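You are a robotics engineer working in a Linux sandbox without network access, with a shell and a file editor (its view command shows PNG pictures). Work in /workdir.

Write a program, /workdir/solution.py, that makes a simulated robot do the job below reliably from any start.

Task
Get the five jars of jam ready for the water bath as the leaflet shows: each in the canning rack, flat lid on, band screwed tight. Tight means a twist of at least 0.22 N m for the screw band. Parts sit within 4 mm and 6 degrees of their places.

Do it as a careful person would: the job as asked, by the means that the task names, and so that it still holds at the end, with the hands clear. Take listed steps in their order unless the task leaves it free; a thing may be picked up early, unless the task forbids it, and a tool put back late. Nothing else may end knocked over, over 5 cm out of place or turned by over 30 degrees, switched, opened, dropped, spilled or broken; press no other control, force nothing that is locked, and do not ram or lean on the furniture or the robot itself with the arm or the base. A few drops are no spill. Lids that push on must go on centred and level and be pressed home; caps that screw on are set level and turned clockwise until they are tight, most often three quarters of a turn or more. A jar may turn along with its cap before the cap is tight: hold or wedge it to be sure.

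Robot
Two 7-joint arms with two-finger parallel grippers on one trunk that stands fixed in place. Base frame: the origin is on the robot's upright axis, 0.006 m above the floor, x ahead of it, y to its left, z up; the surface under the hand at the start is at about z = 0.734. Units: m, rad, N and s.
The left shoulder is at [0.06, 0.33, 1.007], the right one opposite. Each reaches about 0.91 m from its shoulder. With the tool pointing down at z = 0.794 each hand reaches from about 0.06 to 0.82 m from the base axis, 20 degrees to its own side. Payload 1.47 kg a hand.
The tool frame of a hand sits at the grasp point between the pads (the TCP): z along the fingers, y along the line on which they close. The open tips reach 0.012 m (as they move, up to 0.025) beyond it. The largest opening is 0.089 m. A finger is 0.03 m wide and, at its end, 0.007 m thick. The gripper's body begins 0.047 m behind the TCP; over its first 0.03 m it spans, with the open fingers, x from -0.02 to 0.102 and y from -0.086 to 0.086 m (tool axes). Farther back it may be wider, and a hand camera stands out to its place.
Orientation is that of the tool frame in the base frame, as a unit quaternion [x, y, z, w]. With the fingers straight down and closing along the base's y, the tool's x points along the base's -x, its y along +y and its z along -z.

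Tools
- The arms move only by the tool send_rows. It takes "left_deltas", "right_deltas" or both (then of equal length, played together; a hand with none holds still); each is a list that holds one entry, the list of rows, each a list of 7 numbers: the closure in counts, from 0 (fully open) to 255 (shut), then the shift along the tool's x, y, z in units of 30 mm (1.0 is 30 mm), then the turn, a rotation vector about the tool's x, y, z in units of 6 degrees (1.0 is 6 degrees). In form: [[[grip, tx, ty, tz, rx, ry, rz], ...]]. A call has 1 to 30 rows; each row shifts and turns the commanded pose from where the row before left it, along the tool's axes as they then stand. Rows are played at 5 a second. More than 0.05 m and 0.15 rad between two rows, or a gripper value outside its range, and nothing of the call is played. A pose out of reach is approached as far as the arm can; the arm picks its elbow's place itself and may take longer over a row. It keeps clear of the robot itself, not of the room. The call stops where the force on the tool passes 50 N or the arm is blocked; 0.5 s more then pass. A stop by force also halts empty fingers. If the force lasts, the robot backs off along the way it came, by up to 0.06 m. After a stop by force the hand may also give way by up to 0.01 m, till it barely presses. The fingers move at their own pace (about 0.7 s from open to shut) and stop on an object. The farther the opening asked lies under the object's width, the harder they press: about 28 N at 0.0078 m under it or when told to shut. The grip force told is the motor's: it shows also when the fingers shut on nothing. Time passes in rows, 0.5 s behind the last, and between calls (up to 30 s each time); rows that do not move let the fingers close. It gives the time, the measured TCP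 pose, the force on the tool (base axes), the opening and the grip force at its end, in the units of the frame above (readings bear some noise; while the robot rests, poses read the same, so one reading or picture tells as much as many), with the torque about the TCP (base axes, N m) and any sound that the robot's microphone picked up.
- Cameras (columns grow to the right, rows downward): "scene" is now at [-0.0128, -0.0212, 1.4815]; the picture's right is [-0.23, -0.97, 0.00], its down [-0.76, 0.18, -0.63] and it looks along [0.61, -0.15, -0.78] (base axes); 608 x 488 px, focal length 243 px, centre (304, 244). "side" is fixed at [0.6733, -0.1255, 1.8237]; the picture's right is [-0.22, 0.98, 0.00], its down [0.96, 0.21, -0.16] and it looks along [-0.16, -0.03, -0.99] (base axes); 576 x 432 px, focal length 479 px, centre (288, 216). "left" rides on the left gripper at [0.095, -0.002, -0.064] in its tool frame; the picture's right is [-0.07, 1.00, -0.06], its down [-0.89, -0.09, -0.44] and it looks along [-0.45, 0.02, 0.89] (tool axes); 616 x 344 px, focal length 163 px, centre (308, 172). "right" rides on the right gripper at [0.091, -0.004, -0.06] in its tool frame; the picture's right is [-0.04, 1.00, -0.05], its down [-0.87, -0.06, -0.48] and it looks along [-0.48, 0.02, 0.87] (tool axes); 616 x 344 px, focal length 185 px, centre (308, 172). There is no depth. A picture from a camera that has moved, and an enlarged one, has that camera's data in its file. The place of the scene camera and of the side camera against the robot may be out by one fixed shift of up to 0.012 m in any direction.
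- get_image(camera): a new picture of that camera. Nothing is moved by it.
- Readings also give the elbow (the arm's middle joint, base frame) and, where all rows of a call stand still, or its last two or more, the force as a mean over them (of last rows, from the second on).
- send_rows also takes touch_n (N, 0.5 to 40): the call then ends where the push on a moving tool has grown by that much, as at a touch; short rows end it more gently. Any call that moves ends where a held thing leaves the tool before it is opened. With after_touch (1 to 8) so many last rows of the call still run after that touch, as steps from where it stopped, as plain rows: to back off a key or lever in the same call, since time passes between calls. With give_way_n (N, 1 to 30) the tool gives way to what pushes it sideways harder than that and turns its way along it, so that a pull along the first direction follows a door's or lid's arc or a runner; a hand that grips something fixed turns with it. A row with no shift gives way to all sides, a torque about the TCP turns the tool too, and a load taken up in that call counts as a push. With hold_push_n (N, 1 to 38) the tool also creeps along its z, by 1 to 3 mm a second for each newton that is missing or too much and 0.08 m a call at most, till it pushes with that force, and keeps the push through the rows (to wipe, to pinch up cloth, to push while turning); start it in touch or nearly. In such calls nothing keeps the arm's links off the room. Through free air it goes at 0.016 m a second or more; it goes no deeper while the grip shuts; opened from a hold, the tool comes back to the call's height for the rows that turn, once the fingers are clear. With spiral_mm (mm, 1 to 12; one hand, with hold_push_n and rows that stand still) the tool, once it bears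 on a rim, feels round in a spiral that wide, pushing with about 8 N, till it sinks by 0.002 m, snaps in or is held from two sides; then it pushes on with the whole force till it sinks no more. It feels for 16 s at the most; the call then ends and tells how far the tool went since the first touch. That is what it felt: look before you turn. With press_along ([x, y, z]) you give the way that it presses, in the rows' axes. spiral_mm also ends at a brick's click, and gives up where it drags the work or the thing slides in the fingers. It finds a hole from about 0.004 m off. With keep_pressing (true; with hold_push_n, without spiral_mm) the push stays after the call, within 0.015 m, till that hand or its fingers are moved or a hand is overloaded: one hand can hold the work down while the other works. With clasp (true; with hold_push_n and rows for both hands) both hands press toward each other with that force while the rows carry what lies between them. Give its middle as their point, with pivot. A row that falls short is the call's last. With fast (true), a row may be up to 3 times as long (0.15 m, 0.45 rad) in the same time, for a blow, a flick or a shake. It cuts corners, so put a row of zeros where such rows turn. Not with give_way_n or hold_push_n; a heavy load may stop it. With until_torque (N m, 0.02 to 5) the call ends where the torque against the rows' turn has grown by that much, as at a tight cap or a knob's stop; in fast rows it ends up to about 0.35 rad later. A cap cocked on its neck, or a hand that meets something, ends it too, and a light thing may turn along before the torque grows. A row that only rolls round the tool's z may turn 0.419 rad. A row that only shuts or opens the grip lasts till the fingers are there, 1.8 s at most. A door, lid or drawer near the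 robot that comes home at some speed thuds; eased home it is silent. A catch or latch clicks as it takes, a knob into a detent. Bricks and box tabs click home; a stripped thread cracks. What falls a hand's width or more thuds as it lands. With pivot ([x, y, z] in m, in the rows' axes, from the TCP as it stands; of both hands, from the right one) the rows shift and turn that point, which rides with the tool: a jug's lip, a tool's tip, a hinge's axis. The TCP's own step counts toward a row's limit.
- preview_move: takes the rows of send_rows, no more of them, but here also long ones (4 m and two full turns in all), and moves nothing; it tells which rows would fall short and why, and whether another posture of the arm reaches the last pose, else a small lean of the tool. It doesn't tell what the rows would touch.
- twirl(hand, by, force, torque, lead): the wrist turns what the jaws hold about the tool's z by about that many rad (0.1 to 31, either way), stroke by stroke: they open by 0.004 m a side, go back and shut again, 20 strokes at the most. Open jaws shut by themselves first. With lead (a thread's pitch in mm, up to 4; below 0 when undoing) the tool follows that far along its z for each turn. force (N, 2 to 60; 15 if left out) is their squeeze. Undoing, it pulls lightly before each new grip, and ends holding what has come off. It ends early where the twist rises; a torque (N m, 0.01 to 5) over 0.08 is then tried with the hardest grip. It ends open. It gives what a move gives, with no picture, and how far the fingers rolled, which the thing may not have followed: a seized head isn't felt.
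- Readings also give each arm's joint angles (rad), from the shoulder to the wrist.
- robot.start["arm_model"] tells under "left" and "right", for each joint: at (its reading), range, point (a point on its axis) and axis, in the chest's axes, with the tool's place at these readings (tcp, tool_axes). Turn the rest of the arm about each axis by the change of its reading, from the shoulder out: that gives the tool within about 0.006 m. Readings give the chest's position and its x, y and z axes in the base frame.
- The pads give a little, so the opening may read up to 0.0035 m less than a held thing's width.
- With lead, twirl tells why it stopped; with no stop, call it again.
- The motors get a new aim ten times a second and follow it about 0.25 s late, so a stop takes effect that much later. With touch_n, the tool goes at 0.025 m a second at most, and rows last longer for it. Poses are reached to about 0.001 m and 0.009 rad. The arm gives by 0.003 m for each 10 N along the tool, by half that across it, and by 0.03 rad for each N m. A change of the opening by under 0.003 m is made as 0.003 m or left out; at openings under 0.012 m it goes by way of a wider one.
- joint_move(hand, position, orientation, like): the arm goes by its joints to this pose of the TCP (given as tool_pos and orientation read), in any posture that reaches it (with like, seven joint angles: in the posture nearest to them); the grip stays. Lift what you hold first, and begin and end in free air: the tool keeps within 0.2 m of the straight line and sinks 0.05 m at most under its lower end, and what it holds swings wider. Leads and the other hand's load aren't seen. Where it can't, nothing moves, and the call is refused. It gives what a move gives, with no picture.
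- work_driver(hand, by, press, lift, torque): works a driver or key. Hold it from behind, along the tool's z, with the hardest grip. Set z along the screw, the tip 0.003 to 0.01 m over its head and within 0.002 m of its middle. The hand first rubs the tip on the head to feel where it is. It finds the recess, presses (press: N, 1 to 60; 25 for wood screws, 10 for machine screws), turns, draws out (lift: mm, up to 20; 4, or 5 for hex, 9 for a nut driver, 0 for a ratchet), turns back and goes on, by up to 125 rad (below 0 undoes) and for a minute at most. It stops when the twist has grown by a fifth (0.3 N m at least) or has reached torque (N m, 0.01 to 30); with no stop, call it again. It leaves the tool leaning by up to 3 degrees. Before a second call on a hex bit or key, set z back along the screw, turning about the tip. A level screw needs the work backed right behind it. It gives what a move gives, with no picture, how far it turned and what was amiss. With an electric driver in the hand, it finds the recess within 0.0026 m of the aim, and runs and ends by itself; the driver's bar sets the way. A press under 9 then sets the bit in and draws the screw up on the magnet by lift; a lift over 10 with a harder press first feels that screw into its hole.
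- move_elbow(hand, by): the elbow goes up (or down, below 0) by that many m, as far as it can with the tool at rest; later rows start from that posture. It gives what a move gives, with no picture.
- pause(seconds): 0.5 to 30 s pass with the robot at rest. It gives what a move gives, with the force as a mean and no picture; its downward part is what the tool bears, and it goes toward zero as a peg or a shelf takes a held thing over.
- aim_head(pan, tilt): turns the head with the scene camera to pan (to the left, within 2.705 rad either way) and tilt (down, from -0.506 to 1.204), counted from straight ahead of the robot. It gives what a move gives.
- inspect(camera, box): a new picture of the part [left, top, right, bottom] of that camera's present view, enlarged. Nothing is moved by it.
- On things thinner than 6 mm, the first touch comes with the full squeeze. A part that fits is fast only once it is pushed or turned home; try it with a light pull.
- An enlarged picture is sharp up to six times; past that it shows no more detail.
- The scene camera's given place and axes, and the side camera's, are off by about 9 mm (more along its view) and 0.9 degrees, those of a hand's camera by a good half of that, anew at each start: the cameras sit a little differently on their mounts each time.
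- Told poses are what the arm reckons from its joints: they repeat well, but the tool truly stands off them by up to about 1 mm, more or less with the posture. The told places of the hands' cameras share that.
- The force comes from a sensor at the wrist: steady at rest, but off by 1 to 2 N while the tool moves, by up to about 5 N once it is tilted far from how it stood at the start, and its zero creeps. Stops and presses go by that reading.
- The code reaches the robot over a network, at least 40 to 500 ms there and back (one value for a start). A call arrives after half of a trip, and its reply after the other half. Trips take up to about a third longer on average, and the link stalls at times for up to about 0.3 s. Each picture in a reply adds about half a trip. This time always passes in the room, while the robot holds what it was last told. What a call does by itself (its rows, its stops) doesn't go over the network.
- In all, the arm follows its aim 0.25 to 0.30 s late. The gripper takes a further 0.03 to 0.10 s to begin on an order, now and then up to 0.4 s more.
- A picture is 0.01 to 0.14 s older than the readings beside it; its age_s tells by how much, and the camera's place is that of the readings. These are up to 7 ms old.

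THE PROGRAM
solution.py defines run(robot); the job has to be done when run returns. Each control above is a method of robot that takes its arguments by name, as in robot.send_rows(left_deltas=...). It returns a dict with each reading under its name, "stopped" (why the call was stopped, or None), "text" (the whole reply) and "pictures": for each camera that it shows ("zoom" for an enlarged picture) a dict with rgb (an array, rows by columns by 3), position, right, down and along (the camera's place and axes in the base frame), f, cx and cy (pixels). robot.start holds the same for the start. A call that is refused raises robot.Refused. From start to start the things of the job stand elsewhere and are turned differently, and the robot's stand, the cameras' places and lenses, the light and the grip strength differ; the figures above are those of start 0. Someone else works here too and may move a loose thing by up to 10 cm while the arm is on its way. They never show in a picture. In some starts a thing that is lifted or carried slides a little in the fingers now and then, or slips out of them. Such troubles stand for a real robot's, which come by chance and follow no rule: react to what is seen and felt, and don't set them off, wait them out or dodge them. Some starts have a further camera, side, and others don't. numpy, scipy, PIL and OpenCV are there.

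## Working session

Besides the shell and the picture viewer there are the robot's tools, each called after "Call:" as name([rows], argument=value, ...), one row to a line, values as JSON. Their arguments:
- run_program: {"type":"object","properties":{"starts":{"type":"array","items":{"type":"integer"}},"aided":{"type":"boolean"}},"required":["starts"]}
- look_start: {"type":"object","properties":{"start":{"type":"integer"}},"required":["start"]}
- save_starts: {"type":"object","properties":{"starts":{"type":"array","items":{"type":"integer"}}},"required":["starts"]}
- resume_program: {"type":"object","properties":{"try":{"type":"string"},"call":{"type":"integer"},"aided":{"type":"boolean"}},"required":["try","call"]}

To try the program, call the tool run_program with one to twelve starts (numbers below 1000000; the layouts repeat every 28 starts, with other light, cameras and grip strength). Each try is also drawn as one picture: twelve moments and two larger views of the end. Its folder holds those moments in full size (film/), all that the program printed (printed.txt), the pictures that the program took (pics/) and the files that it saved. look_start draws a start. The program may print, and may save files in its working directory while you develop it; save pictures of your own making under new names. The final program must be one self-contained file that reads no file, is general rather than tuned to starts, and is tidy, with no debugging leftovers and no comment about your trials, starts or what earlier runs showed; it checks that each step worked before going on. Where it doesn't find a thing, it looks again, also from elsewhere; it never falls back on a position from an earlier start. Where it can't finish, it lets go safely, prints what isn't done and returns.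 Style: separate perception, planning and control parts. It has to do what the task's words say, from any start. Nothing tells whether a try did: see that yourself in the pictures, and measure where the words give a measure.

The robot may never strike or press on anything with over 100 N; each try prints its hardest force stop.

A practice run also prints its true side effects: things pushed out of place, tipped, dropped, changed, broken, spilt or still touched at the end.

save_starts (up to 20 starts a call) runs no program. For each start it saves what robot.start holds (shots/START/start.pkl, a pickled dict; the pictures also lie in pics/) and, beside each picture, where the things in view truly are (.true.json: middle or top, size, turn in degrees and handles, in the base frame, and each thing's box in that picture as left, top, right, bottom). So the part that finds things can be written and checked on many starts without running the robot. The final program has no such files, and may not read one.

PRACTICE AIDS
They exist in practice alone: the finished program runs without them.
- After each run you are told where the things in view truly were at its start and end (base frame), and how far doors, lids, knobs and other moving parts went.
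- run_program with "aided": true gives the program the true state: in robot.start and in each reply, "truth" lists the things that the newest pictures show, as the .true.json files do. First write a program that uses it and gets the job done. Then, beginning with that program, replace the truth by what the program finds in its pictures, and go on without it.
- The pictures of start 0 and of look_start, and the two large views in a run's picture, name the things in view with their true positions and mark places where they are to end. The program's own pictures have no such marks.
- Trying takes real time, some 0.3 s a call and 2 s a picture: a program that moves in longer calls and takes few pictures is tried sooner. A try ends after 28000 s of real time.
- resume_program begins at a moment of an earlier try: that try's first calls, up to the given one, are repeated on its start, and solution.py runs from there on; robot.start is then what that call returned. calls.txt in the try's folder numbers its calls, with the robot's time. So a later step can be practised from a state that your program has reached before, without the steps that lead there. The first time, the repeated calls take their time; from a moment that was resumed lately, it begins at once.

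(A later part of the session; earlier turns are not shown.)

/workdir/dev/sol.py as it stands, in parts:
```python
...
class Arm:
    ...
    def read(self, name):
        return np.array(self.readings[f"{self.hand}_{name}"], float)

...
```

```bash
cd /workdir && cat dev/harness.py mk.sh dev/lib.py dev/ed.py tr.sh ln.sh dev/show.py
```

```text
# ======== development harness (not part of the final program) ========
import os, pickle, sys, time, traceback
np.set_printoptions(precision=1, suppress=True, linewidth=200)
_NAMES = {'canning jar': 'jar', 'screw band': 'band', 'flat lid': 'lid', 'canning rack': 'rack'}
_out = []
def _p(*a):
    _out.append(' '.join(str(x) for x in a))
def _stack():
    return '>'.join(f.name for f in traceback.extract_stack()[:-2] if f.name in vars(Job) or f.name in vars(Arm)).replace('attempt>','').replace('work>','').replace('serve_all>','').replace('serve_next>','').replace('>follow','').replace('>play','')
class _Robot:
    def __init__(s, r):
        s.r, s.n, s.truth, s.Refused, s.start = r, 0, None, r.Refused, r.start
    def __getattr__(s, name):
        def call(**kw):
            t = time.time(); s.n += 1
            rep = getattr(s.r, name)(**kw)
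            if rep.get('truth'): s.truth = rep['truth']
            if name not in ('inspect', 'get_image', 'preview_move'):
                h = kw.get('hand') or ('left' if 'left_deltas' in kw else 'right')
                o = {k: v for k, v in kw.items() if 'deltas' not in k and k not in ('press_along', 'pivot', 'keep_pressing', 'like', 'position', 'orientation', 'hand')}
                n = len(kw[h + '_deltas'][0]) if name == 'send_rows' else name
                _p('#%d t%.0f' % (s.n, rep['time']), h[0], _stack(), n, o or '', rep[h + '_tool_pos'], 'F', rep[h + '_contact_force'], 'T', rep[h + '_torque'], 'R', np.degrees(np.arcsin(Rotation.from_quat(rep[h + '_orientation']).as_matrix()[2, :2])), 'o', rep[h + '_opening'], rep[h + '_grip_force'], 'q', np.array(rep[h + '_joint angles']),
                   ('OTHER F %s T %s' % (rep[OTHER[h] + '_contact_force'], rep[OTHER[h] + '_torque'])) if np.linalg.norm(rep[OTHER[h] + '_contact_force']) > 4 else '',
                   'STOP:' + rep['stopped'].replace('the force on the tool changed by as much as was asked', 'TOUCH')[:160] if rep['stopped'] else '', [(k, v) for k, v in rep.items() if k not in s.start and k not in ('stopped', 'text', 'truth') and 'joints allow' not in k and not k.startswith('stopped') and 'mean' not in k] or '')
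            return rep
        return call
_run, _checks = run, []
def run(robot):
    R = _Robot(robot); t0 = time.time()
    def nearest(kind, p):
        ts = [t for t in R.truth or [] if _NAMES.get(t['name']) == kind]
        return min(ts, key=lambda t: np.linalg.norm(t['centre'] - p)) if ts else None
    fit = fit_part
    def traced_fit(view, guess, *a, **k):
        part = fit(view, guess, *a, **k)
        if sys._getframe(1).f_code.co_name != 'find_parts':
            t = nearest(part.kind, part.middle)
            _checks.append(dict(n=R.n, at=_stack(), view=replace(view, rgb=cv2.imencode('.jpg', view.rgb[..., ::-1], [cv2.IMWRITE_JPEG_QUALITY, 97])[1]), guess=guess, args=a, part=part, truth=R.truth))
            _p('   #%d fit' % R.n, _stack(), part.kind, (part.top * 1000), 'moved', (part.top - guess.top) * 1000, 'tilt %.1f score %.2f' % (np.degrees(part.tilt), part.score), kind_by_colour(view, part),
               '| ERR %s tilt %d yaw %d jar %s' % ((part.middle - t['centre']) * 1000, t['tilt'], t['yaw'], nearest('jar', part.middle) and nearest('jar', part.middle)['yaw']) if t else '')
        return part
    globals()['fit_part'] = traced_fit
    init, attempt, follow, survey = Job.__init__, Job.attempt, Job.follow_rack, Job.survey
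    keys = ('rack', 'leaflet', 'ground', 'loose', 'rings', 'twists')
    def plain(x):
        if isinstance(x, (Rack, Part, Pose, Ground, Grid, View)): return ('@', type(x).__name__, plain(vars(x)))
        if isinstance(x, dict): return {k: plain(v) for k, v in x.items()}
        if isinstance(x, list): return [plain(v) for v in x]
        return x
    def rich(x):
        if isinstance(x, tuple) and len(x) == 3 and isinstance(x[0], str) and x[0] == '@':
            o = object.__new__(globals()[x[1]]); vars(o).update(rich(x[2])); return o
        if isinstance(x, dict): return {k: rich(v) for k, v in x.items()}
        if isinstance(x, list): return [rich(v) for v in x]
        return x
    points = {}
    if RESUME:
        saved = pickle.load(open('/workdir/runs/%s/points.pkl' % RESUME[0], 'rb'))
        R.start, R.n = saved['start'], RESUME[1]
    points['start'] = R.start
    def traced_init(s, r):
        init(s, r)
        if RESUME:
            state = rich(saved[RESUME[1]])
            vars(s).update(state['job']); s.cameras.errors = state['errors']; s.arms['left'].readings.update(state['readings'])
            for h in HANDS: s.arms[h].closure = state['closure'][h]
    def traced_attempt(s, step, *a):
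        points[R.n] = pickle.loads(pickle.dumps(plain(dict(job={k: getattr(s, k) for k in keys}, errors=s.cameras.errors, closure={h: s.arms[h].closure for h in HANDS}, readings={k: v for k, v in s.arms['left'].readings.items() if k != 'pictures'}))))
        _p('== POINT', R.n, step.__name__, a, 'real %.0f' % (time.time() - t0))
        def inner(*a):
            try: step(*a)
            except s.troubles as e:
                _p('!! TROUBLE #%d' % R.n, e); raise
        return attempt(s, inner, *a)
    def traced_follow(s, rack):
        t = nearest('rack', rack.centre)
        _p('   #%d rack' % R.n, rack.centre * 1000, 'moved', (rack.centre - s.rack.centre) * 1000, 'dyaw %.1f s %.3f' % (np.degrees(rack.yaw - s.rack.yaw), rack.scale), '| ERR %s %.1f' % (np.r_[(rack.centre - t['centre'])[:2], rack.table - t['foot_top_z'][0]] * 1000, (np.degrees(rack.yaw) - 90 - t['yaw'] + 36) % 72 - 36) if t else '')
        follow(s, rack)
    def traced_survey(s, *a):
        survey(s, *a)
        _p('   survey', [(p.kind, *np.round(p.top[:2], 3).tolist(), round(np.degrees(p.tilt)), round(p.score, 2)) for p in s.loose])
    twist = Job.twist
    def traced_twist(s, arm, band, grip):
        log, grip0, load0 = [], arm.grip, arm.load
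        def rel():
            if not R.start.get('truth'): return None
            rep = R.inspect(camera=arm.hand, box=[250, 100, 370, 300]); o = []
            for k in ('band', 'jar'):
                t = nearest(k, band.top); o.append(t['yaw'] if t and level_distance(t['centre'], band.top) < .02 else np.nan)
            return o[0], (o[1] - o[0]) % 360
        def load(p):
            v = load0(p); log.append((v[1, 2], s.arms[OTHER[arm.hand]].load(p)[1, 2], float(arm.read('grip_force')))); return v
        def grip_(o):
            grip0(o)
            if o and log:
                a = np.array(log); log.clear()
                _p('   STROKE', ' '.join('%.2f' % t for t in a[1:, 0] - a[0, 0]), '| P', ' '.join('%.2f' % t for t in a[:, 1]), '| g', *a[1:, 2], '| band,rel', rel())
        _p('   STROKE start', rel())
        arm.grip, arm.load = grip_, load
        try: return twist(s, arm, band, grip)
        finally: del arm.grip, arm.load
    Job.twist = traced_twist
    Job.__init__, Job.attempt, Job.follow_rack, Job.survey = traced_init, traced_attempt, traced_follow, traced_survey
    try:
        _run(R)
    except Exception:
        print(traceback.format_exc()[-1500:])
    open('trace.txt', 'w').write('\n'.join(_out) + '\n')
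    pickle.dump(points, open('points.pkl', 'wb')); pickle.dump(plain(_checks), open('checks.pkl', 'wb'))
    print('calls', R.n, 'real %.0f' % (time.time() - t0))
#!/bin/bash
# mk.sh [final | TRY CALL]
cd /workdir
if [ "$1" = final ]; then cat src/*.py > solution.py; else
( cat src/*.py; [ -n "$EXTRA" ] && cat $EXTRA; if [ -n "$1" ]; then echo "RESUME=('$1',$2)"; else echo "RESUME=None"; fi; cat dev/harness.py ) > solution.py; fi
python -m py_compile solution.py && python -m pyflakes solution.py 2>/dev/null; wc -l solution.py
import glob,pickle,time,sys
src=''.join(open(f).read() for f in sorted(glob.glob('/workdir/src/*.py')))
open('/workdir/dev/sol.py','w').write(src)
sys.path.insert(0,'/workdir/dev')
from sol import *
import sol
np.set_printoptions(precision=2,suppress=True,linewidth=200)
def montage(ims,cols,name='m'):
    H=max(i.shape[0] for i in ims); W=max(i.shape[1] for i in ims); out=[]
    for i in ims:
        o=np.zeros((H,W,3),np.uint8); o[:i.shape[0],:i.shape[1]]=i if i.ndim==3 else i[...,None]; out.append(o)
    while len(out)%cols: out.append(np.zeros_like(out[0]))
    cv2.imwrite(f'/workdir/pics/{name}.png',np.vstack([np.hstack(out[i:i+cols]) for i in range(0,len(out),cols)])[:,:,::-1])
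NAMES={'canning jar':'jar','screw band':'band','flat lid':'lid'}
def draw(v,part,txt='',px=220):
    a=v.aimed(part.middle,0.05,0.1/px); im=a.rgb.copy()
    for u in outline(part,a)[1]: cv2.circle(im,tuple(int(x) for x in np.round(u*8)),6,(0,255,0),-1,cv2.LINE_AA,3)
    cv2.putText(im,'%s %.2f T%.0f'%(txt,part.score,np.degrees(part.tilt)),(2,12),0,.4,(255,255,0))
    return im
def rich(x):
    if isinstance(x, tuple) and len(x) == 3 and isinstance(x[0], str) and x[0] == '@':
        o = object.__new__(getattr(sol,x[1])); vars(o).update(rich(x[2]))
        if x[1]=='View' and o.rgb.ndim<3: o.rgb=np.ascontiguousarray(cv2.imdecode(o.rgb,1)[...,::-1])
        return o
    if isinstance(x, dict): return {k: rich(v) for k, v in x.items()}
    if isinstance(x, list): return [rich(v) for v in x]
    return x
def rundir(r):
    g=sorted(glob.glob(f'/workdir/runs/{r}*')); return g[0] if f'/workdir/runs/{r}' not in g else f'/workdir/runs/{r}'
def checks(r): return rich(pickle.load(open(rundir(r)+'/checks.pkl','rb')))
class FakeRobot:
    class Refused(Exception): pass
    def __init__(s,start): s.start=start
def job_at(r,n):
    P=pickle.load(open(rundir(r)+'/points.pkl','rb'))
    n=max(k for k in P if k!='start' and k<=n); st=rich(P[n])
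    J=Job(FakeRobot(P['start'])); vars(J).update(st['job']); J.cameras.errors=st['errors']; J.arms['left'].readings.update(st['readings'])
    return J
def sub(f,a,b):
    import glob
    f=glob.glob(f'/workdir/src/{f}*')[0] if isinstance(f,int) else f
    s=open(f).read(); assert s.count(a)==1,(f,a,s.count(a)); open(f,'w').write(s.replace(a,b))
def cut(f,a,b,new):
    """replace from the start of a up to (not including) b"""
    import glob
    f=glob.glob(f'/workdir/src/{f}*')[0] if isinstance(f,int) else f
    s=open(f).read(); assert s.count(a)==1,(f,a,s.count(a)); i=s.index(a); j=s.index(b,i+1) if b else len(s); open(f,'w').write(s[:i]+new+s[j:])
#!/bin/bash
# tr.sh RUN [lines before] [max troubles]
grep -B${2:-2} -m${3:-20} TROUBLE runs/$1/trace.txt | sed -e "s/{'touch_n': \([0-9.]*\)}/tn\1/; s/; the commanded pose is now the measured one//; s/  */ /g; s/, / /g" | cut -c1-250
#!/bin/bash
# ln.sh RUN from to
awk -v a=$2 -v b=$3 '{ if (match($0,/#[0-9]+/)) n=substr($0,RSTART+1,RLENGTH-1)+0; if (n>=a && n<=b) print }' runs/$1/trace.txt | sed -e "s/{'touch_n': \([0-9.]*\)}/tn\1/; s/; the commanded pose is now the measured one//; s/  */ /g; s/, / /g; s/\[('[a-z]*_still pressing with' [0-9]*)\]//" | cut -c1-${4:-250}
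# show.py RUN n n n ... : fits at these call numbers (raw view + overlay)
from lib import *
C=checks(sys.argv[1]); ims=[]
for n in sys.argv[2:]:
    for c in C:
        if c['n']==int(n):
            v=c['view']; k=260/max(v.rgb.shape[:2]); ims.append(cv2.resize(v.rgb,None,fx=k,fy=k,interpolation=cv2.INTER_AREA)); ims.append(draw(v,c['part'],n,260))
montage(ims,6 if len(ims)>4 else len(ims))
```

```bash
cd /workdir && ls runs | tail -30; cat dev/slides.py; cat dev/press.py; for r in runs/018*; do echo $r; tail -8 $r/printed.txt | cut -c1-160; done
```

```text
010_start1
011_start1
012_start0
012_start5
012_start9
013_start31
013_start39
013_start41
013_start43
014_start1
015_start1
015_start2
015_start3
015_start4
016_start3
016_start4
016_start5
017_start3
018_start0
018_start10
018_start11
018_start12
018_start13
018_start15
018_start2
018_start5
018_start6
018_start7
018_start8
018_start9
from lib import *
from collections import defaultdict
E=defaultdict(list)
for r in sys.argv[1:]:
  for d in sorted(glob.glob(f'/workdir/runs/{r}*')):
    C=pickle.load(open(d+'/checks.pkl','rb')); last=None; k=0
    for c in C:
        part=rich(c['part']); pose=rich(c['view'][2]['pose'])
        ts=[t for t in c['truth'] or [] if NAMES.get(t['name'])==part.kind]
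        if not ts or 'survey' in c['at']: continue
        t=min(ts,key=lambda t:np.linalg.norm(t['centre']-part.middle))
        loc=pose.inverse().apply(np.array(t['centre']))
        held='check_held' in c['at']
        stage=c['at'].replace('>check>look','').replace('>look','').split('>')[-1]
        if stage=='check_ring': key=stage
        else:
            k=k+1 if last and last[2]==stage else 0; key=stage+str(k%3 if stage in('pick','check_held') else '')
            if held and last and np.linalg.norm(loc-last[0])>.0019: print(d[-7:],c['n'],key,part.kind,'true change',(pose.R@(loc-last[0]))*1000,'tilt',last[1],t['tilt'],'err',(part.middle-t['centre'])*1000)
            last=(loc,t['tilt'],stage)
        E[part.kind,key].append(np.r_[(part.middle-t['centre'])*1000,np.degrees(part.tilt)-t['tilt'],part.score])
for k,e in sorted(E.items()):
    e=np.array(e); xy=np.hypot(e[:,0],e[:,1]); print(k,len(e),'xy',np.percentile(xy,[50,90,98]).round(1),'z',np.percentile(e[:,2],[2,50,98]).round(1),'tilt',np.percentile(e[:,3],[50,90,98]).round(1),'score',np.percentile(e[:,4],[2,10,50]))
import sys,re,glob,numpy as np
for r in sys.argv[1:]:
  for d in sorted(glob.glob(f'/workdir/runs/{r}*')):
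    seq=[]
    for l in open(d+'/trace.txt'):
        if 'bear_down' in l: seq.append(l)
        elif seq:
            g=lambda l,k:np.array(eval(re.search(k+r' (\[[^\]]*\])',l)[1]))
            bad='STOP' in seq[-1]
            if bad or '-a' in sys.argv:
                q=re.search(r'q (\[[^\]]*\])',seq[-1])[1]
                print(d.split('/')[-1][9:],seq[-1].split()[0],seq[-1].split()[2],'BAD' if bad else 'ok',len(seq),g(seq[-1],'}')[:2],'F',*[g(x,' F').round().astype(int) for x in seq[-3:]],'o',re.search(r' o (\S+ \S+)',seq[-1])[1],re.sub(' +',' ',q))
            seq=[]
runs/018_start0
Trouble: stopped in row 4 (left hand): the arm was blocked (hand on something outside); the commanded pose is now the measured one
Trouble: stopped in row 4 (left hand): the arm was blocked (hand on something outside); the commanded pose is now the measured one
Not done: the band at ring 1 isn't surely tight; it bore 0.00 N m.
Ring 2 is ready; its band bore 0.46 N m.
Ring 3 is ready; its band bore 0.49 N m.
Ring 4 is ready; its band bore 0.47 N m.
Not done: the band at ring 5 isn't surely tight; it bore 0.00 N m.
calls 822 real 2123
runs/018_start10
Trouble: no hand can bring a jar to the rack
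Trouble: stopped in row 4 (left hand): the arm was blocked (hand on something outside); the commanded pose is now the measured one
Ring 1 is ready; its band bore 0.44 N m.
Not done: ring 2 lacks its jar, lid, band.
Ring 3 is ready; its band bore 0.44 N m.
Ring 4 is ready; its band bore 0.44 N m.
Ring 5 is ready; its band bore 0.54 N m.
calls 658 real 1695
runs/018_start11
Ring 1 is ready; its band bore 0.33 N m.
Ring 2 is ready; its band bore 0.43 N m.
Ring 3 is ready; its band bore 0.52 N m.
Ring 4 is ready; its band bore 0.43 N m.
Ring 5 is ready; its band bore 0.41 N m.
calls 776 real 2421
runs/018_start12
Trouble: it found no way there; nothing moved
Trouble: the rack couldn't be located
Not done: ring 1 lacks its jar, lid, band.
Not done: ring 2 lacks its jar, lid, band.
Not done: ring 3 lacks its jar, lid, band.
Not done: ring 4 lacks its jar, lid, band.
Not done: ring 5 lacks its jar, lid, band.
calls 23 real 41
runs/018_start13
Trouble: stopped in row 4 (left hand): the arm was blocked (hand on something outside); the commanded pose is now the measured one
Trouble: stopped in row 4 (left hand): the arm was blocked (hand on something outside); the commanded pose is now the measured one
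Not done: the band at ring 1 isn't surely tight; it bore 0.00 N m.
Ring 2 is ready; its band bore 0.43 N m.
Ring 3 is ready; its band bore 0.37 N m.
Ring 4 is ready; its band bore 0.43 N m.
Ring 5 is ready; its band bore 0.38 N m.
calls 995 real 2504
runs/018_start15
Trouble: it found no way there; nothing moved
Trouble: stopped in row 4 (right hand): the arm was blocked (hand on something outside); the commanded pose is now the measured one
Ring 1 is ready; its band bore 0.48 N m.
Ring 2 is ready; its band bore 0.40 N m.
Ring 3 is ready; its band bore 0.45 N m.
Ring 4 is ready; its band bore 0.43 N m.
Ring 5 is ready; its band bore 0.42 N m.
calls 910 real 2312
runs/018_start2
Trouble: the band doesn't go over the jar's neck
Trouble: the band isn't where it should be
Not done: ring 1 lacks its jar, lid, band.
Ring 2 is ready; its band bore 0.36 N m.
Ring 3 is ready; its band bore 0.52 N m.
Ring 4 is ready; its band bore 0.32 N m.
Ring 5 is ready; its band bore 0.53 N m.
calls 856 real 2476
runs/018_start5
Ring 1 is ready; its band bore 0.43 N m.
Ring 2 is ready; its band bore 0.36 N m.
Ring 3 is ready; its band bore 0.39 N m.
Ring 4 is ready; its band bore 0.48 N m.
Ring 5 is ready; its band bore 0.46 N m.
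calls 729 real 1995
runs/018_start6
Trouble: the fingers didn't shut on the lid
Trouble: the right hand has no room at the lid
Ring 1 is ready; its band bore 0.49 N m.
Not done: ring 2 lacks its lid, band.
Ring 3 is ready; its band bore 0.47 N m.
Ring 4 is ready; its band bore 0.33 N m.
Ring 5 is ready; its band bore 0.47 N m.
calls 808 real 1984
runs/018_start7
Ring 1 is ready; its band bore 0.47 N m.
Ring 2 is ready; its band bore 0.43 N m.
Ring 3 is ready; its band bore 0.51 N m.
Ring 4 is ready; its band bore 0.47 N m.
Ring 5 is ready; its band bore 0.48 N m.
calls 708 real 1731
runs/018_start8
Trouble: there is no clear way for the left hand
Trouble: there is no clear way for the left hand
Ring 1 is ready; its band bore 0.36 N m.
Not done: ring 2 lacks its jar, lid, band.
Ring 3 is ready; its band bore 0.48 N m.
Ring 4 is ready; its band bore 0.49 N m.
Ring 5 is ready; its band bore 0.48 N m.
calls 718 real 1930
runs/018_start9
Trouble: the band doesn't go over the jar's neck
Trouble: the band doesn't go over the jar's neck
Ring 1 is ready; its band bore 0.37 N m.
Ring 2 is ready; its band bore 0.37 N m.
Ring 3 is ready; its band bore 0.40 N m.
Ring 4 is ready; its band bore 0.42 N m.
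Ring 5 is ready; its band bore 0.39 N m.
calls 900 real 2614
```

```bash
cd /workdir && python dev/press.py 018 -a | cut -c1-200
```

```text
0 #562 l BAD 5 [ 0.6679 -0.1793] F [-2 -3 19] [-1 -4 26] [-2  1  3] o 0.0189 0.0 [ 0.4 1. 0.2 1.2 1.5 0.7 -2.1]
0 #588 l ok 7 [ 0.619  -0.1154] F [-5 -2 35] [-2 -3 36] [-3 -1 38] o 0.0192 0.1 [ 0.3 0.9 0.2 1.5 1.4 0.9 -2.2]
0 #630 l ok 7 [ 0.5454 -0.1469] F [-5 -1 35] [-5 -1 37] [-3 -1 37] o 0.0192 0.8 [ 0.3 0.9 0.2 1.4 1.2 1.1 -2.2]
0 #670 l ok 7 [ 0.5499 -0.2311] F [-7 -3 34] [-5 -4 36] [-5 -3 38] o 0.0216 2.0 [ 0.5 1. 0.2 1.1 1.1 1. -2. ]
0 #713 l BAD 5 [ 0.6261 -0.2506] F [-2 -6 18] [-2 -7 25] [-2  1  2] o 0.0181 0.0 [ 0.6 1.1 0.2 1. 1.2 0.7 -1.8]
0 #739 l BAD 6 [ 0.6692 -0.1779] F [ 0 -5 24] [-1 -4 30] [-2  1  3] o 0.0181 0.2 [ 0.4 1. 0.2 1.2 1.5 0.7 -2.1]
0 #764 l BAD 5 [ 0.6249 -0.2491] F [-2 -6 17] [-2 -6 24] [-2  1  3] o 0.0181 0.4 [ 0.6 1.1 0.2 1. 1.2 0.7 -1.9]
0 #790 l BAD 6 [ 0.6695 -0.1775] F [-2 -3 24] [ 0 -4 28] [-2  1  4] o 0.0181 0.1 [ 0.4 1. 0.2 1.2 1.5 0.7 -2.1]
0 #815 l BAD 6 [ 0.6257 -0.249 ] F [-1 -7 22] [-4 -6 28] [-2  1  3] o 0.0181 0.0 [ 0.6 1.1 0.2 1. 1.2 0.7 -1.8]
10 #474 l BAD 6 [ 0.693  -0.0731] F [-2 -4 27] [-1 -4 33] [0 1 3] o 0.018 0.0 [ 0.2 1.1 0.2 1.2 1.2 1. -2.1]
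10 #501 l ok 7 [ 0.5747 -0.0139] F [-3 -1 35] [-3 -1 38] [-2 -1 38] o 0.0183 1.2 [ 0.1 0.7 0.2 1.7 1.3 1.1 -2.3]
10 #547 r ok 7 [ 0.5617 -0.1297] F [-3  3 34] [-2  3 36] [-1  3 37] o 0.0183 0.7 [-0.2 0.7 0.2 1.8 1.1 1.3 -2.4]
10 #592 l ok 7 [ 0.6369 -0.1319] F [-4 -4 33] [-2 -4 36] [-3 -2 37] o 0.0189 0.8 [ 0.3 1.1 0.2 1.2 1.2 1. -2.1]
10 #633 l ok 7 [ 0.6935 -0.0714] F [-3 -2 32] [-2 -3 35] [-2 -1 35] o 0.0189 0.4 [ 0.2 1. 0.2 1.2 1.2 1. -2.1]
11 #556 r ok 7 [0.7043 0.014 ] F [-2  5 33] [-1  5 35] [-1  4 36] o 0.0188 0.0 [ 0.1 1. 0.2 1.2 1.2 1.1 -2.1]
11 #607 r ok 7 [0.6566 0.093 ] F [-1  9 32] [-4  6 36] [-3  6 37] o 0.0185 1.3 [ 0.3 0.9 0.2 1.4 1.2 0.9 -2. ]
11 #654 l ok 7 [0.5726 0.1032] F [-4 -6 33] [-3 -4 36] [-2 -5 36] o 0.0185 0.5 [-0.1 0.6 0.2 1.8 1.1 1.3 -2.4]
11 #709 r ok 7 [ 0.568  -0.0156] F [-6  3 34] [-4  4 35] [-3  3 37] o 0.0188 0.3 [ 0.1 0.8 0.1 1.6 1.1 1.3 -2.3]
11 #751 r ok 7 [ 0.6451 -0.0528] F [-4  5 34] [-4  4 36] [-2  4 36] o 0.0188 0.9 [-0. 0.8 0.2 1.6 1.2 1.1 -2.3]
13 #644 l BAD 5 [ 0.6644 -0.1781] F [-1 -5 19] [-2 -5 26] [0 0 2] o 0.0188 0.2 [ 0.4 1.1 0.2 1.1 1.3 0.8 -2. ]
13 #670 l ok 7 [ 0.6366 -0.102 ] F [ 0 -4 33] [-1 -4 36] [-2 -2 38] o 0.0188 0.0 [ 0.3 0.8 0.2 1.6 1.6 0.7 -2.3]
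13 #703 l ok 7 [ 0.5667 -0.1038] F [-4 -2 34] [-4 -3 36] [-3 -2 38] o 0.0192 1.0 [ 0.3 0.9 0.2 1.4 1.2 1.2 -2.2]
13 #748 r ok 7 [ 0.5346 -0.2115] F [-2  3 34] [-1  4 36] [-2  2 36] o 0.0188 1.0 [-0.4 0.5 0.2 2.1 1.1 1.3 -2.5]
13 #810 l BAD 5 [ 0.599  -0.2265] F [-1 -5 18] [-1 -7 25] [0 1 1] o 0.0184 0.1 [ 0.5 1. 0.2 1.3 1.3 0.7 -2. ]
13 #834 l BAD 5 [ 0.6622 -0.1779] F [ 1 -4 18] [ 0 -4 24] [0 0 1] o 0.0184 0.2 [ 0.4 1. 0.2 1.2 1.5 0.7 -2.1]
13 #861 l ok 7 [ 0.6354 -0.1036] F [ 0 -3 32] [ 0 -3 34] [-1 -1 35] o 0.0184 0.7 [ 0.4 0.8 0.2 1.6 1.9 0.6 -2.4]
13 #904 l BAD 6 [ 0.6026 -0.2251] F [-3 -6 24] [-4 -7 30] [-2  1  3] o 0.0184 0.1 [ 0.5 1.1 0.2 1.1 1.1 0.9 -1.9]
13 #929 l BAD 7 [ 0.6661 -0.1784] F [-2 -7 28] [-2 -7 31] [0 2 2] o 0.018 0.1 [ 0.4 1.1 0.2 1. 1.2 0.8 -1.9]
13 #954 l ok 7 [ 0.6031 -0.2248] F [-4 -6 28] [-4 -5 31] [-2 -5 32] o 0.0184 0.3 [ 0.5 1.1 0.2 1.1 1.1 0.9 -1.9]
15 #659 r ok 7 [0.7107 0.0166] F [-1  6 32] [-3  4 36] [-2  3 37] o 0.0189 1.1 [ 0.1 1. 0.2 1.2 1.2 1.1 -2.1]
15 #702 r BAD 6 [0.6667 0.0995] F [-1  6 27] [-3  6 33] [-1 -1  3] o 0.018 0.0 [ 0.3 0.9 0.2 1.3 1.2 0.9 -2. ]
15 #729 l ok 7 [0.5805 0.1124] F [-2 -4 34] [-2 -2 37] [-2 -1 37] o 0.0183 0.1 [-0.1 0.7 0.2 1.8 1.1 1.3 -2.4]
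15 #775 r ok 7 [ 0.5699 -0.0089] F [-5  3 34] [-4  3 37] [-2  3 35] o 0.0189 0.5 [ 0.1 0.8 0.1 1.6 1.1 1.3 -2.3]
15 #818 r ok 7 [ 0.6481 -0.0501] F [-2  4 34] [-2  4 36] [-3  2 37] o 0.0189 0.7 [-0. 0.8 0.2 1.6 1.2 1.1 -2.3]
15 #870 r ok 7 [0.6675 0.0981] F [-2  8 30] [-2  6 33] [-4  4 35] o 0.0192 1.0 [ 0.3 0.9 0.2 1.3 1.2 0.9 -2. ]
2 #681 l ok 7 [0.6331 0.0528] F [-2 -3 34] [-4 -2 38] [-2 -2 38] o 0.0185 1.5 [ 0. 0.7 0.2 1.8 1.5 0.9 -2.4]
2 #723 l ok 7 [0.5608 0.0251] F [-4 -5 35] [-4 -4 37] [-4 -2 39] o 0.0185 1.2 [ 0.1 0.6 0.2 1.8 1.2 1.1 -2.3]
2 #768 r ok 7 [ 0.5612 -0.0869] F [-5  3 35] [-2  4 36] [-3  2 36] o 0.0192 1.2 [-0.1 0.6 0.2 1.8 1.2 1.2 -2.4]
2 #831 l ok 7 [ 0.6395 -0.0841] F [-5 -5 34] [-5 -5 37] [-2 -5 37] o 0.0189 0.8 [ 0.3 0.9 0.2 1.3 1.1 1. -2. ]
5 #528 l ok 7 [ 0.6586 -0.1079] F [-3 -6 32] [-2 -5 35] [-2 -4 36] o 0.0192 0.4 [ 0.3 1.1 0.2 1.1 1.1 1.1 -2. ]
5 #570 l ok 7 [ 0.6198 -0.0238] F [-3 -3 35] [-2 -3 37] [-2 -2 37] o 0.0192 1.1 [ 0.1 0.7 0.2 1.7 1.4 1. -2.3]
5 #612 l ok 7 [ 0.5339 -0.0335] F [-4 -3 34] [-4 -3 36] [-3 -2 36] o 0.0192 1.4 [ 0.2 0.7 0.2 1.7 1.1 1.2 -2.3]
5 #652 l ok 7 [ 0.5083 -0.1245] F [-4 -5 34] [-3 -5 37] [-3 -4 38] o 0.0189 0.0 [ 0.4 0.6 0.2 1.8 1.4 0.9 -2.3]
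5 #704 l ok 7 [ 0.589 -0.171] F [-5 -6 33] [-4 -5 36] [-2 -6 36] o 0.0189 0.6 [ 0.4 0.9 0.2 1.3 1.2 0.9 -2. ]
6 #618 l ok 7 [0.7218 0.004 ] F [-2 -9 32] [-2 -7 35] [-2 -6 37] o 0.0196 1.4 [ 0.1 1. 0.2 1.1 1.1 1.1 -2. ]
6 #660 l ok 7 [0.5867 0.0641] F [-2 -4 34] [-1 -4 37] [-2 -3 37] o 0.0192 0.0 [-0. 0.6 0.2 1.9 1.3 1.1 -2.4]
6 #728 r ok 7 [ 0.583  -0.0616] F [-2  3 34] [-4  2 37] [-1  2 36] o 0.0192 0.5 [-0. 0.7 0.2 1.7 1.2 1.2 -2.3]
6 #783 l ok 7 [ 0.6627 -0.0631] F [ 0 -6 32] [-2 -4 36] [-3 -2 38] o 0.0192 0.6 [ 0.2 0.9 0.2 1.4 1.3 1. -2.1]
7 #513 l ok 7 [0.6435 0.0999] F [-4 -4 32] [-4 -4 35] [-4 -2 37] o 0.0188 0.9 [-0.1 0.9 0.2 1.4 1.1 1.3 -2.3]
7 #555 l ok 7 [0.5683 0.1533] F [-4 -3 36] [-3 -3 37] [-2 -3 36] o 0.0188 1.0 [-0.2 0.6 0.2 2. 1.2 1.2 -2.5]
7 #601 r ok 7 [0.5001 0.0698] F [-5  3 35] [-5  1 38] [-2  3 38] o 0.0185 0.6 [ 0.3 0.6 0.2 1.8 1.2 1.1 -2.3]
7 #641 r ok 7 [ 0.5294 -0.0173] F [-2  2 34] [-4  0 38] [-1  2 37] o 0.0185 1.0 [ 0.1 0.7 0.2 1.8 1.1 1.2 -2.4]
7 #684 r ok 7 [ 0.6158 -0.0176] F [-2  2 35] [-2  2 37] [-2  1 37] o 0.0185 1.4 [ 0.1 0.7 0.2 1.7 1.3 1. -2.3]
8 #542 r ok 7 [0.5428 0.0493] F [-3  4 34] [-2  3 36] [-3  1 36] o 0.0189 1.0 [ 0.2 0.8 0.1 1.6 1.2 1.2 -2.3]
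8 #608 r ok 7 [0.4094 0.0989] F [-4  3 35] [-4  5 38] [-2  2 38] o 0.0164 3.2 [ 0.4 0.5 0.2 2.1 1.4 0.9 -2.4]
8 #650 r ok 7 [0.4068 0.0085] F [-4  2 34] [-4  2 38] [-1  2 37] o 0.0189 0.8 [ 0.1 0.4 0.2 2.2 1.3 1.1 -2.6]
8 #693 r ok 7 [ 0.4865 -0.0228] F [-2  3 35] [-2  2 37] [-2  2 37] o 0.0185 0.8 [ 0.1 0.5 0.2 2.1 1.3 1.1 -2.5]
9 #640 r ok 7 [0.5655 0.0217] F [-3  3 34] [-2  3 37] [ 0  3 36] o 0.0189 0.3 [ 0.1 0.8 0.2 1.6 1.1 1.2 -2.3]
9 #705 r ok 7 [0.5066 0.0792] F [-5  3 34] [-4  5 37] [-1  3 37] o 0.0189 0.2 [ 0.3 0.8 0.2 1.6 1. 1.2 -2.3]
9 #763 r ok 7 [0.4332 0.0351] F [-4  2 36] [-2  3 37] [-2  2 39] o 0.0192 1.3 [ 0.3 0.5 0.2 2. 1.1 1.2 -2.4]
9 #816 l ok 7 [ 0.4527 -0.0216] F [-4 -2 36] [-3 -2 38] [-2 -2 38] o 0.0143 1.2 [ 0.2 0.6 0.1 1.9 1.1 1.2 -2.4]
9 #876 r ok 7 [ 0.5341 -0.0565] F [-3  3 35] [ 0  3 36] [ 1  4 36] o 0.0189 1.3 [-0. 0.6 0.2 1.9 1.2 1.2 -2.5]
```

```bash
cd /workdir/dev && python slides.py 018 | cut -c1-220
```

```text
start10 345 check_held1 band true change [ 1.37  0.96 -0.95] tilt 12 1 err [-0.69 -0.74 -0.67]
start13 202 check_held0 jar true change [ 1.41 -1.92 -3.5 ] tilt 0 4 err [0.55 0.21 1.02]
start13 310 check_held0 lid true change [ 1.6  -1.13 -0.  ] tilt 0 0 err [-1.33 -0.47 -0.4 ]
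start13 566 check_held1 band true change [1.97 1.88 0.84] tilt 0 0 err [-1.24 -1.49 -0.54]
start15 154 check_held0 jar true change [ 0.42 -2.18 -0.06] tilt 14 14 err [ 0.27 -0.81 -0.38]
start15 249 check_held0 lid true change [ 1.61 -1.1   1.09] tilt 0 0 err [-0.37 -1.29 -1.78]
_start2 531 check_held1 band true change [-1.91 -0.01  0.48] tilt 0 0 err [ 1.09  0.65 -1.94]
_start5 437 check_held0 band true change [ 1.31  1.54 -0.04] tilt 11 12 err [-0.09 -1.02  0.36]
_start9 365 check_held1 band true change [-0.95 -1.61 -0.5 ] tilt 0 0 err [ 1.71  0.11 -0.82]
_start9 402 check_held0 band true change [ 1.53  1.4  -0.56] tilt 0 0 err [-0.27  1.12 -0.56]
_start9 475 check_held0 band true change [ 1.72  1.21 -0.2 ] tilt 0 0 err [ 0.33  1.16 -1.26]
_start9 478 check_held1 band true change [-1.95 -1.46 -0.14] tilt 0 0 err [ 1.45  0.26 -1.43]
_start9 546 check_held1 band true change [-2.46 -0.41  0.62] tilt 0 0 err [ 1.4  -0.27 -1.68]
('band', 'check_held0') 56 xy [0.8 1.2 1.3] z [-1.8 -1.   0.5] tilt [0.2 0.5 0.7] score [0.67 0.7  0.8 ]
('band', 'check_held1') 55 xy [0.8 1.4 1.7] z [-1.9 -1.  -0. ] tilt [0.4 0.9 1.1] score [0.61 0.63 0.71]
('band', 'check_held2') 55 xy [0.7 1.2 1.6] z [-2.  -0.9  0.3] tilt [0.2 0.6 0.8] score [0.64 0.66 0.72]
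('band', 'confirm') 99 xy [0.6 1.4 1.6] z [-1.7 -0.5  0.7] tilt [0.5 0.9 1.1] score [0.75 0.77 0.82]
('band', 'pick0') 57 xy [0.7 1.6 2.1] z [-1.8 -0.8  0.9] tilt [0.4 0.8 0.8] score [0.72 0.79 0.89]
('band', 'pick1') 57 xy [0.7 1.5 2.4] z [-1.4 -0.8  0.3] tilt [0.4 0.8 0.9] score [0.68 0.76 0.84]
('band', 'pick2') 56 xy [0.7 1.5 2. ] z [-1.6 -0.8  0.3] tilt [0.3 0.6 0.9] score [0.7  0.77 0.86]
('band', 'regrip') 84 xy [0.6 1.3 1.7] z [-2.  -0.9  0.4] tilt [0.5 0.7 0.8] score [0.73 0.74 0.8 ]
('band', 'tighten') 62 xy [0.6 1.2 1.7] z [-1.7 -1.   0.8] tilt [0.8 1.4 2.2] score [0.64 0.69 0.76]
('jar', 'check_held0') 60 xy [0.7 1.5 3.2] z [-1.8 -0.5  0.6] tilt [0.3 0.9 1.6] score [0.51 0.53 0.58]
('jar', 'check_held1') 54 xy [0.8 1.4 2.1] z [-1.9 -0.5  1. ] tilt [0.3 0.6 1.1] score [0.52 0.54 0.6 ]
('jar', 'check_held2') 54 xy [0.7 1.7 3.9] z [-1.9 -0.4  0.4] tilt [0.3 0.6 1.8] score [0.53 0.56 0.6 ]
('jar', 'check_ring') 52 xy [0.9 1.6 2.3] z [-1.5 -0.3  1.7] tilt [0.5 1.  1.9] score [0.53 0.63 0.72]
('jar', 'confirm') 56 xy [0.8 1.4 1.7] z [-1.3 -0.   1.5] tilt [0.5 1.3 3.8] score [0.63 0.65 0.71]
('jar', 'pick0') 65 xy [0.8 1.7 4.5] z [-3.3  0.1  1.1] tilt [0.3 0.5 4.7] score [0.6  0.63 0.68]
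('jar', 'pick1') 64 xy [ 0.8  1.7 67.7] z [-2.8 -0.4  0.9] tilt [0.3 0.6 4.7] score [0.23 0.62 0.69]
('jar', 'pick2') 61 xy [0.8 1.5 2.5] z [-1.5 -0.6  0.6] tilt [0.3 0.8 3.8] score [0.48 0.53 0.57]
('lid', 'check_held0') 52 xy [1.1 1.7 2.2] z [-2.7 -1.8 -0.4] tilt [1.7 2.5 3.3] score [0.57 0.69 0.82]
('lid', 'check_held1') 52 xy [1.2 2.1 2.4] z [-4.4 -1.9 -0.3] tilt [-1.5 -0.6  5.3] score [0.6  0.65 0.75]
('lid', 'check_held2') 51 xy [1.1 1.9 2.5] z [-3.7 -2.  -0.7] tilt [-1.4 -0.1  2.6] score [0.63 0.71 0.8 ]
('lid', 'check_ring') 55 xy [0.8 1.3 1.8] z [-1.1 -0.2  0.6] tilt [0.9 1.6 2.9] score [0.56 0.64 0.81]
('lid', 'confirm') 52 xy [0.8 1.3 1.5] z [-1.9 -0.3  0.3] tilt [0.7 1.5 1.9] score [0.72 0.73 0.82]
('lid', 'pick0') 58 xy [0.8 1.3 1.7] z [-0.9 -0.   1.9] tilt [ 0.6  1.1 27.7] score [0.78 0.82 0.87]
('lid', 'pick1') 57 xy [0.7 1.1 1.4] z [-1.3 -0.5  6.2] tilt [ 0.5  0.7 29.7] score [0.44 0.63 0.83]
('lid', 'pick2') 57 xy [0.7 1.2 1.8] z [-1.7 -0.6  5.7] tilt [ 0.6  0.9 28.5] score [0.41 0.64 0.82]
```

View /workdir/start0/pics/000_scene.png

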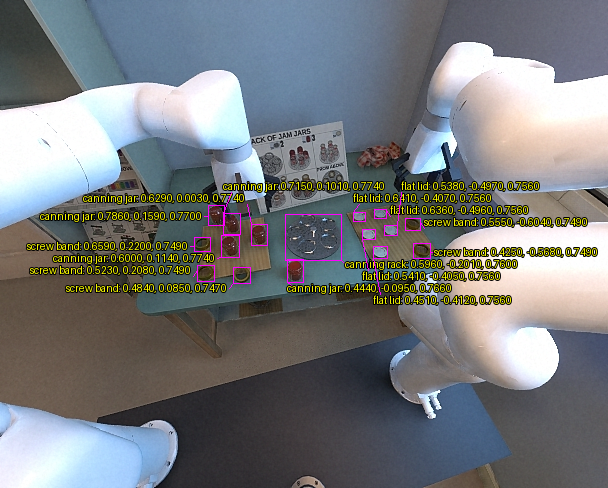

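```bash
cd /workdir && cp -r src src_018 && ls && ./tr.sh 018_start12 4 2; ./tr.sh 018_start15 3 1; cat runs/018_start12/calls.txt | cut -c1-250 | tail -12
```

```text
__pycache__
dev
ln.sh
m.py
mk.sh
mont.py
pics
runs
shots
solution.py
src
src_018
start0
tab.py
tr.sh
== POINT 0 calibrate () real 0
#1 t3 l calibrate>park>travel>go joint_move [0.3298 0.3803 1.1195] F [-0.1 0.1 -0.2] T [0.0 -0.02 0.0] R [ 0.1 -0.3] o 0.0887 0.0 q [-0.2 -0.7 0. 2.2 -0. 1.6 -0.7] 
#2 t7 r calibrate>park>travel>go joint_move [0.3298 -0.38 1.1202] F [0.2 -0.1 -0.3] T [0.01 0.03 0.0] R [ 0.3 -0.1] o 0.0887 0.1 q [-0.2 -0.7 -0. 2.2 -0. 1.6 -0.7] 
#6 t12 l calibrate>travel>go joint_move [0.4754 -0.2163 0.9082] F [-0.1 0.4 0.4] T [-0.05 0.0 0.02] R [-0.1 0.1] o 0.0887 0.0 q [0.9 0.9 0. 0.9 0. 1.3 2.2] 
!! TROUBLE #8 it found no way there; nothing moved
#9 t17 l let_go>park>travel>go joint_move [0.33 0.3799 1.1203] F [0.3 0.2 0.1] T [-0.02 0.05 -0.01] R [ 0.1 -0. ] o 0.0887 0.0 q [-0.2 -0.7 -0. 2.2 -0. 1.6 -0.7] 
== POINT 9 calibrate () real 20
#13 t23 l calibrate>travel>go joint_move [0.4756 -0.217 0.908] F [-0.2 0.1 0.1] T [-0.03 -0.02 0.01] R [-0.1 0.1] o 0.0887 0.1 q [ 0.9 0.9 -0. 0.9 0. 1.3 2.2] 
!! TROUBLE #15 it found no way there; nothing moved
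#152 t226 l pick>grip 1 [0.7717 0.3835 0.8116] F [0.4 1.5 -0.2] T [0.01 0.03 0.0] R [8.4 7.8] o 0.0608 27.3 q [-0.1 0.9 0.1 1.1 0.1 0.9 -0.2] 
#153 t229 l pick>rise>move 9 [0.7724 0.3837 0.9162] F [-0.1 0.0 -2.7] T [0.0 0.01 0.0] R [8.2 7.9] o 0.0608 27.7 q [-0.1 0.9 0.1 1. 0.1 1.2 -0.1] 
 #154 fit put>bring>check_held>check>look jar [786.4 383.4 925.8] moved [-0.1 -2.2 0.2] tilt 13.8 score 0.73 jar | ERR [ 0.3 -0.8 -0.4] tilt 14 yaw -25 jar -25.0
!! TROUBLE #154 the left hand has no room at the jar
9 17.4 s inspect
10 17.5 s inspect
11 18.6 s get_image
12 22.7 s joint_move
13 22.7 s inspect
14 27.4 s joint_move
15 27.5 s inspect
16 27.6 s inspect
17 28.7 s get_image
18 32.8 s joint_move
19 32.8 s inspect
20 37.5 s joint_move
```

```bash
cd /workdir && grep -n "TROUBLE" runs/018_start15/trace.txt; grep -B4 -A6 "found no way" runs/018_start15/trace.txt | cut -c1-230
```

```text
146:!! TROUBLE #154 the left hand has no room at the jar
161:!! TROUBLE #168 the left hand has no room at the jar
170:!! TROUBLE #176 the left hand has no room at the jar
554:!! TROUBLE #552 it found no way there; nothing moved
713:!! TROUBLE #708 stopped in row 4 (right hand): the arm was blocked (hand on something outside); the commanded pose is now the measured one
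   #548 fit pick>check>look band [607.8 521.3 770.3] moved [ 0.1  0.2 -0.2] tilt 0.3 score 0.85 None | ERR [-0.3 -0.8 -0.7] tilt 0 yaw 37 jar -17.0
#549 t898 l pick>grip 1  [0.6076, 0.5157, 0.7813] F [-0.4, 0.4, 0.3] T [-0.06, -0.05, -0.01] R [-16.7  -0.1] o 0.0608 27.5 q [-0.2  0.6 -0.1  1.9 -0.4  0.7 -1.5]   
#550 t901 l pick>rise>move 11  [0.6073, 0.516, 0.9175] F [-0.5, 0.4, 0.0] T [-0.06, -0.06, -0.02] R [-16.7  -0.1] o 0.0608 27.7 q [-0.2  0.4 -0.1  1.8 -0.3  1.  -1.6]   
   #551 fit screw>bring>check_held>check>look band [607.3 522.  906.4] moved [-0.1  0.4 -0.1] tilt 0.2 score 0.76 None | ERR [ 0.3 -1.  -0.6] tilt 0 yaw 37 jar -17.0
!! TROUBLE #552 it found no way there; nothing moved
#553 t902 l let_go>travel>go joint_move  [0.6072, 0.516, 0.9172] F [-0.5, 0.4, -0.1] T [-0.05, -0.06, -0.02] R [-16.7  -0.1] o 0.0608 27.2 q [-0.2  0.4 -0.1  1.8 -0.3  1.  -1.6]   
#554 t909 l let_go>feel 30 {'touch_n': 3.0} [0.6076, 0.5143, 0.8288] F [-0.6, 0.3, 0.1] T [-0.05, -0.07, -0.02] R [-16.7  -0.1] o 0.0608 27.7 q [-0.2  0.5 -0.1  1.8 -0.4  0.8 -1.6]   
#555 t913 l let_go>feel 16 {'touch_n': 3.0} [0.6083, 0.5126, 0.782] F [-0.6, 0.4, 0.1] T [-0.07, -0.07, -0.02] R [-16.7  -0.1] o 0.0608 27.9 q [-0.2  0.6 -0.1  1.9 -0.4  0.7 -1.5]   
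#556 t914 l let_go>grip 1  [0.6083, 0.5125, 0.782] F [-0.7, 0.4, 0.3] T [-0.07, -0.08, -0.02] R [-16.7  -0.1] o 0.0701 0.1 q [-0.2  0.6 -0.1  1.9 -0.4  0.7 -1.5]   
#557 t916 l let_go>park>rise>move 11  [0.6077, 0.5127, 0.9178] F [-0.6, 0.3, 0.2] T [-0.05, -0.06, -0.03] R [-16.5  -0.1] o 0.0701 0.1 q [-0.2  0.4 -0.   1.8 -0.3  1.  -1.6]   
#558 t918 l let_go>park>travel>go joint_move  [0.3303, 0.3804, 1.1202] F [-0.3, 0.5, 0.7] T [-0.07, -0.02, 0.01] R [ 0.1 -0. ] o 0.0701 0.1 q [-0.2 -0.7 -0.   2.2 -0.   1.6 -0.7]   
```

```bash
cd /workdir && cat > dev/qstat.py <<'E'
import re,glob,numpy as np,sys
np.set_printoptions(precision=2,suppress=True,linewidth=200)
Q={'l':[],'r':[]}
for d in sorted(glob.glob('/workdir/runs/01[5-9]*')+glob.glob('/workdir/runs/0[2-9]*')):
    try: L=open(d+'/trace.txt').read().split('\n')
    except: continue
    for l in L:
        m=re.search(r'^#\d+ t\d+ (\w) .*joint_move.* q \[([^\]]*)\]',l)
        if m: Q[m[1]].append([float(x) for x in m[2].split()])
for h,q in Q.items():
    q=np.array(q); print(h,len(q)); print(np.percentile(q,[0,1,50,99,100],axis=0))
E
python dev/qstat.py
```

```text
l 683
[[-0.5 -0.7 -0.1  0.4 -0.8 -0.1 -2.4]
 [-0.4 -0.7 -0.1  0.9 -0.5 -0.  -2.3]
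 [ 0.2  0.4  0.   1.8  0.   1.1 -0.7]
 [ 1.   1.   0.5  2.8  1.4  1.6  2.7]
 [ 1.2  1.1  0.6  3.   1.8  1.6  2.8]]
r 751
[[-0.5  -0.7  -0.6   0.8  -0.6  -0.1  -2.7 ]
 [-0.4  -0.7  -0.4   0.9  -0.5  -0.1  -2.7 ]
 [ 0.2   0.3   0.    1.8   0.    1.1  -0.7 ]
 [ 1.05  0.9   0.1   2.7   1.15  1.6   2.2 ]
 [ 1.2   1.    0.2   2.9   1.2   1.6   2.2 ]]
```

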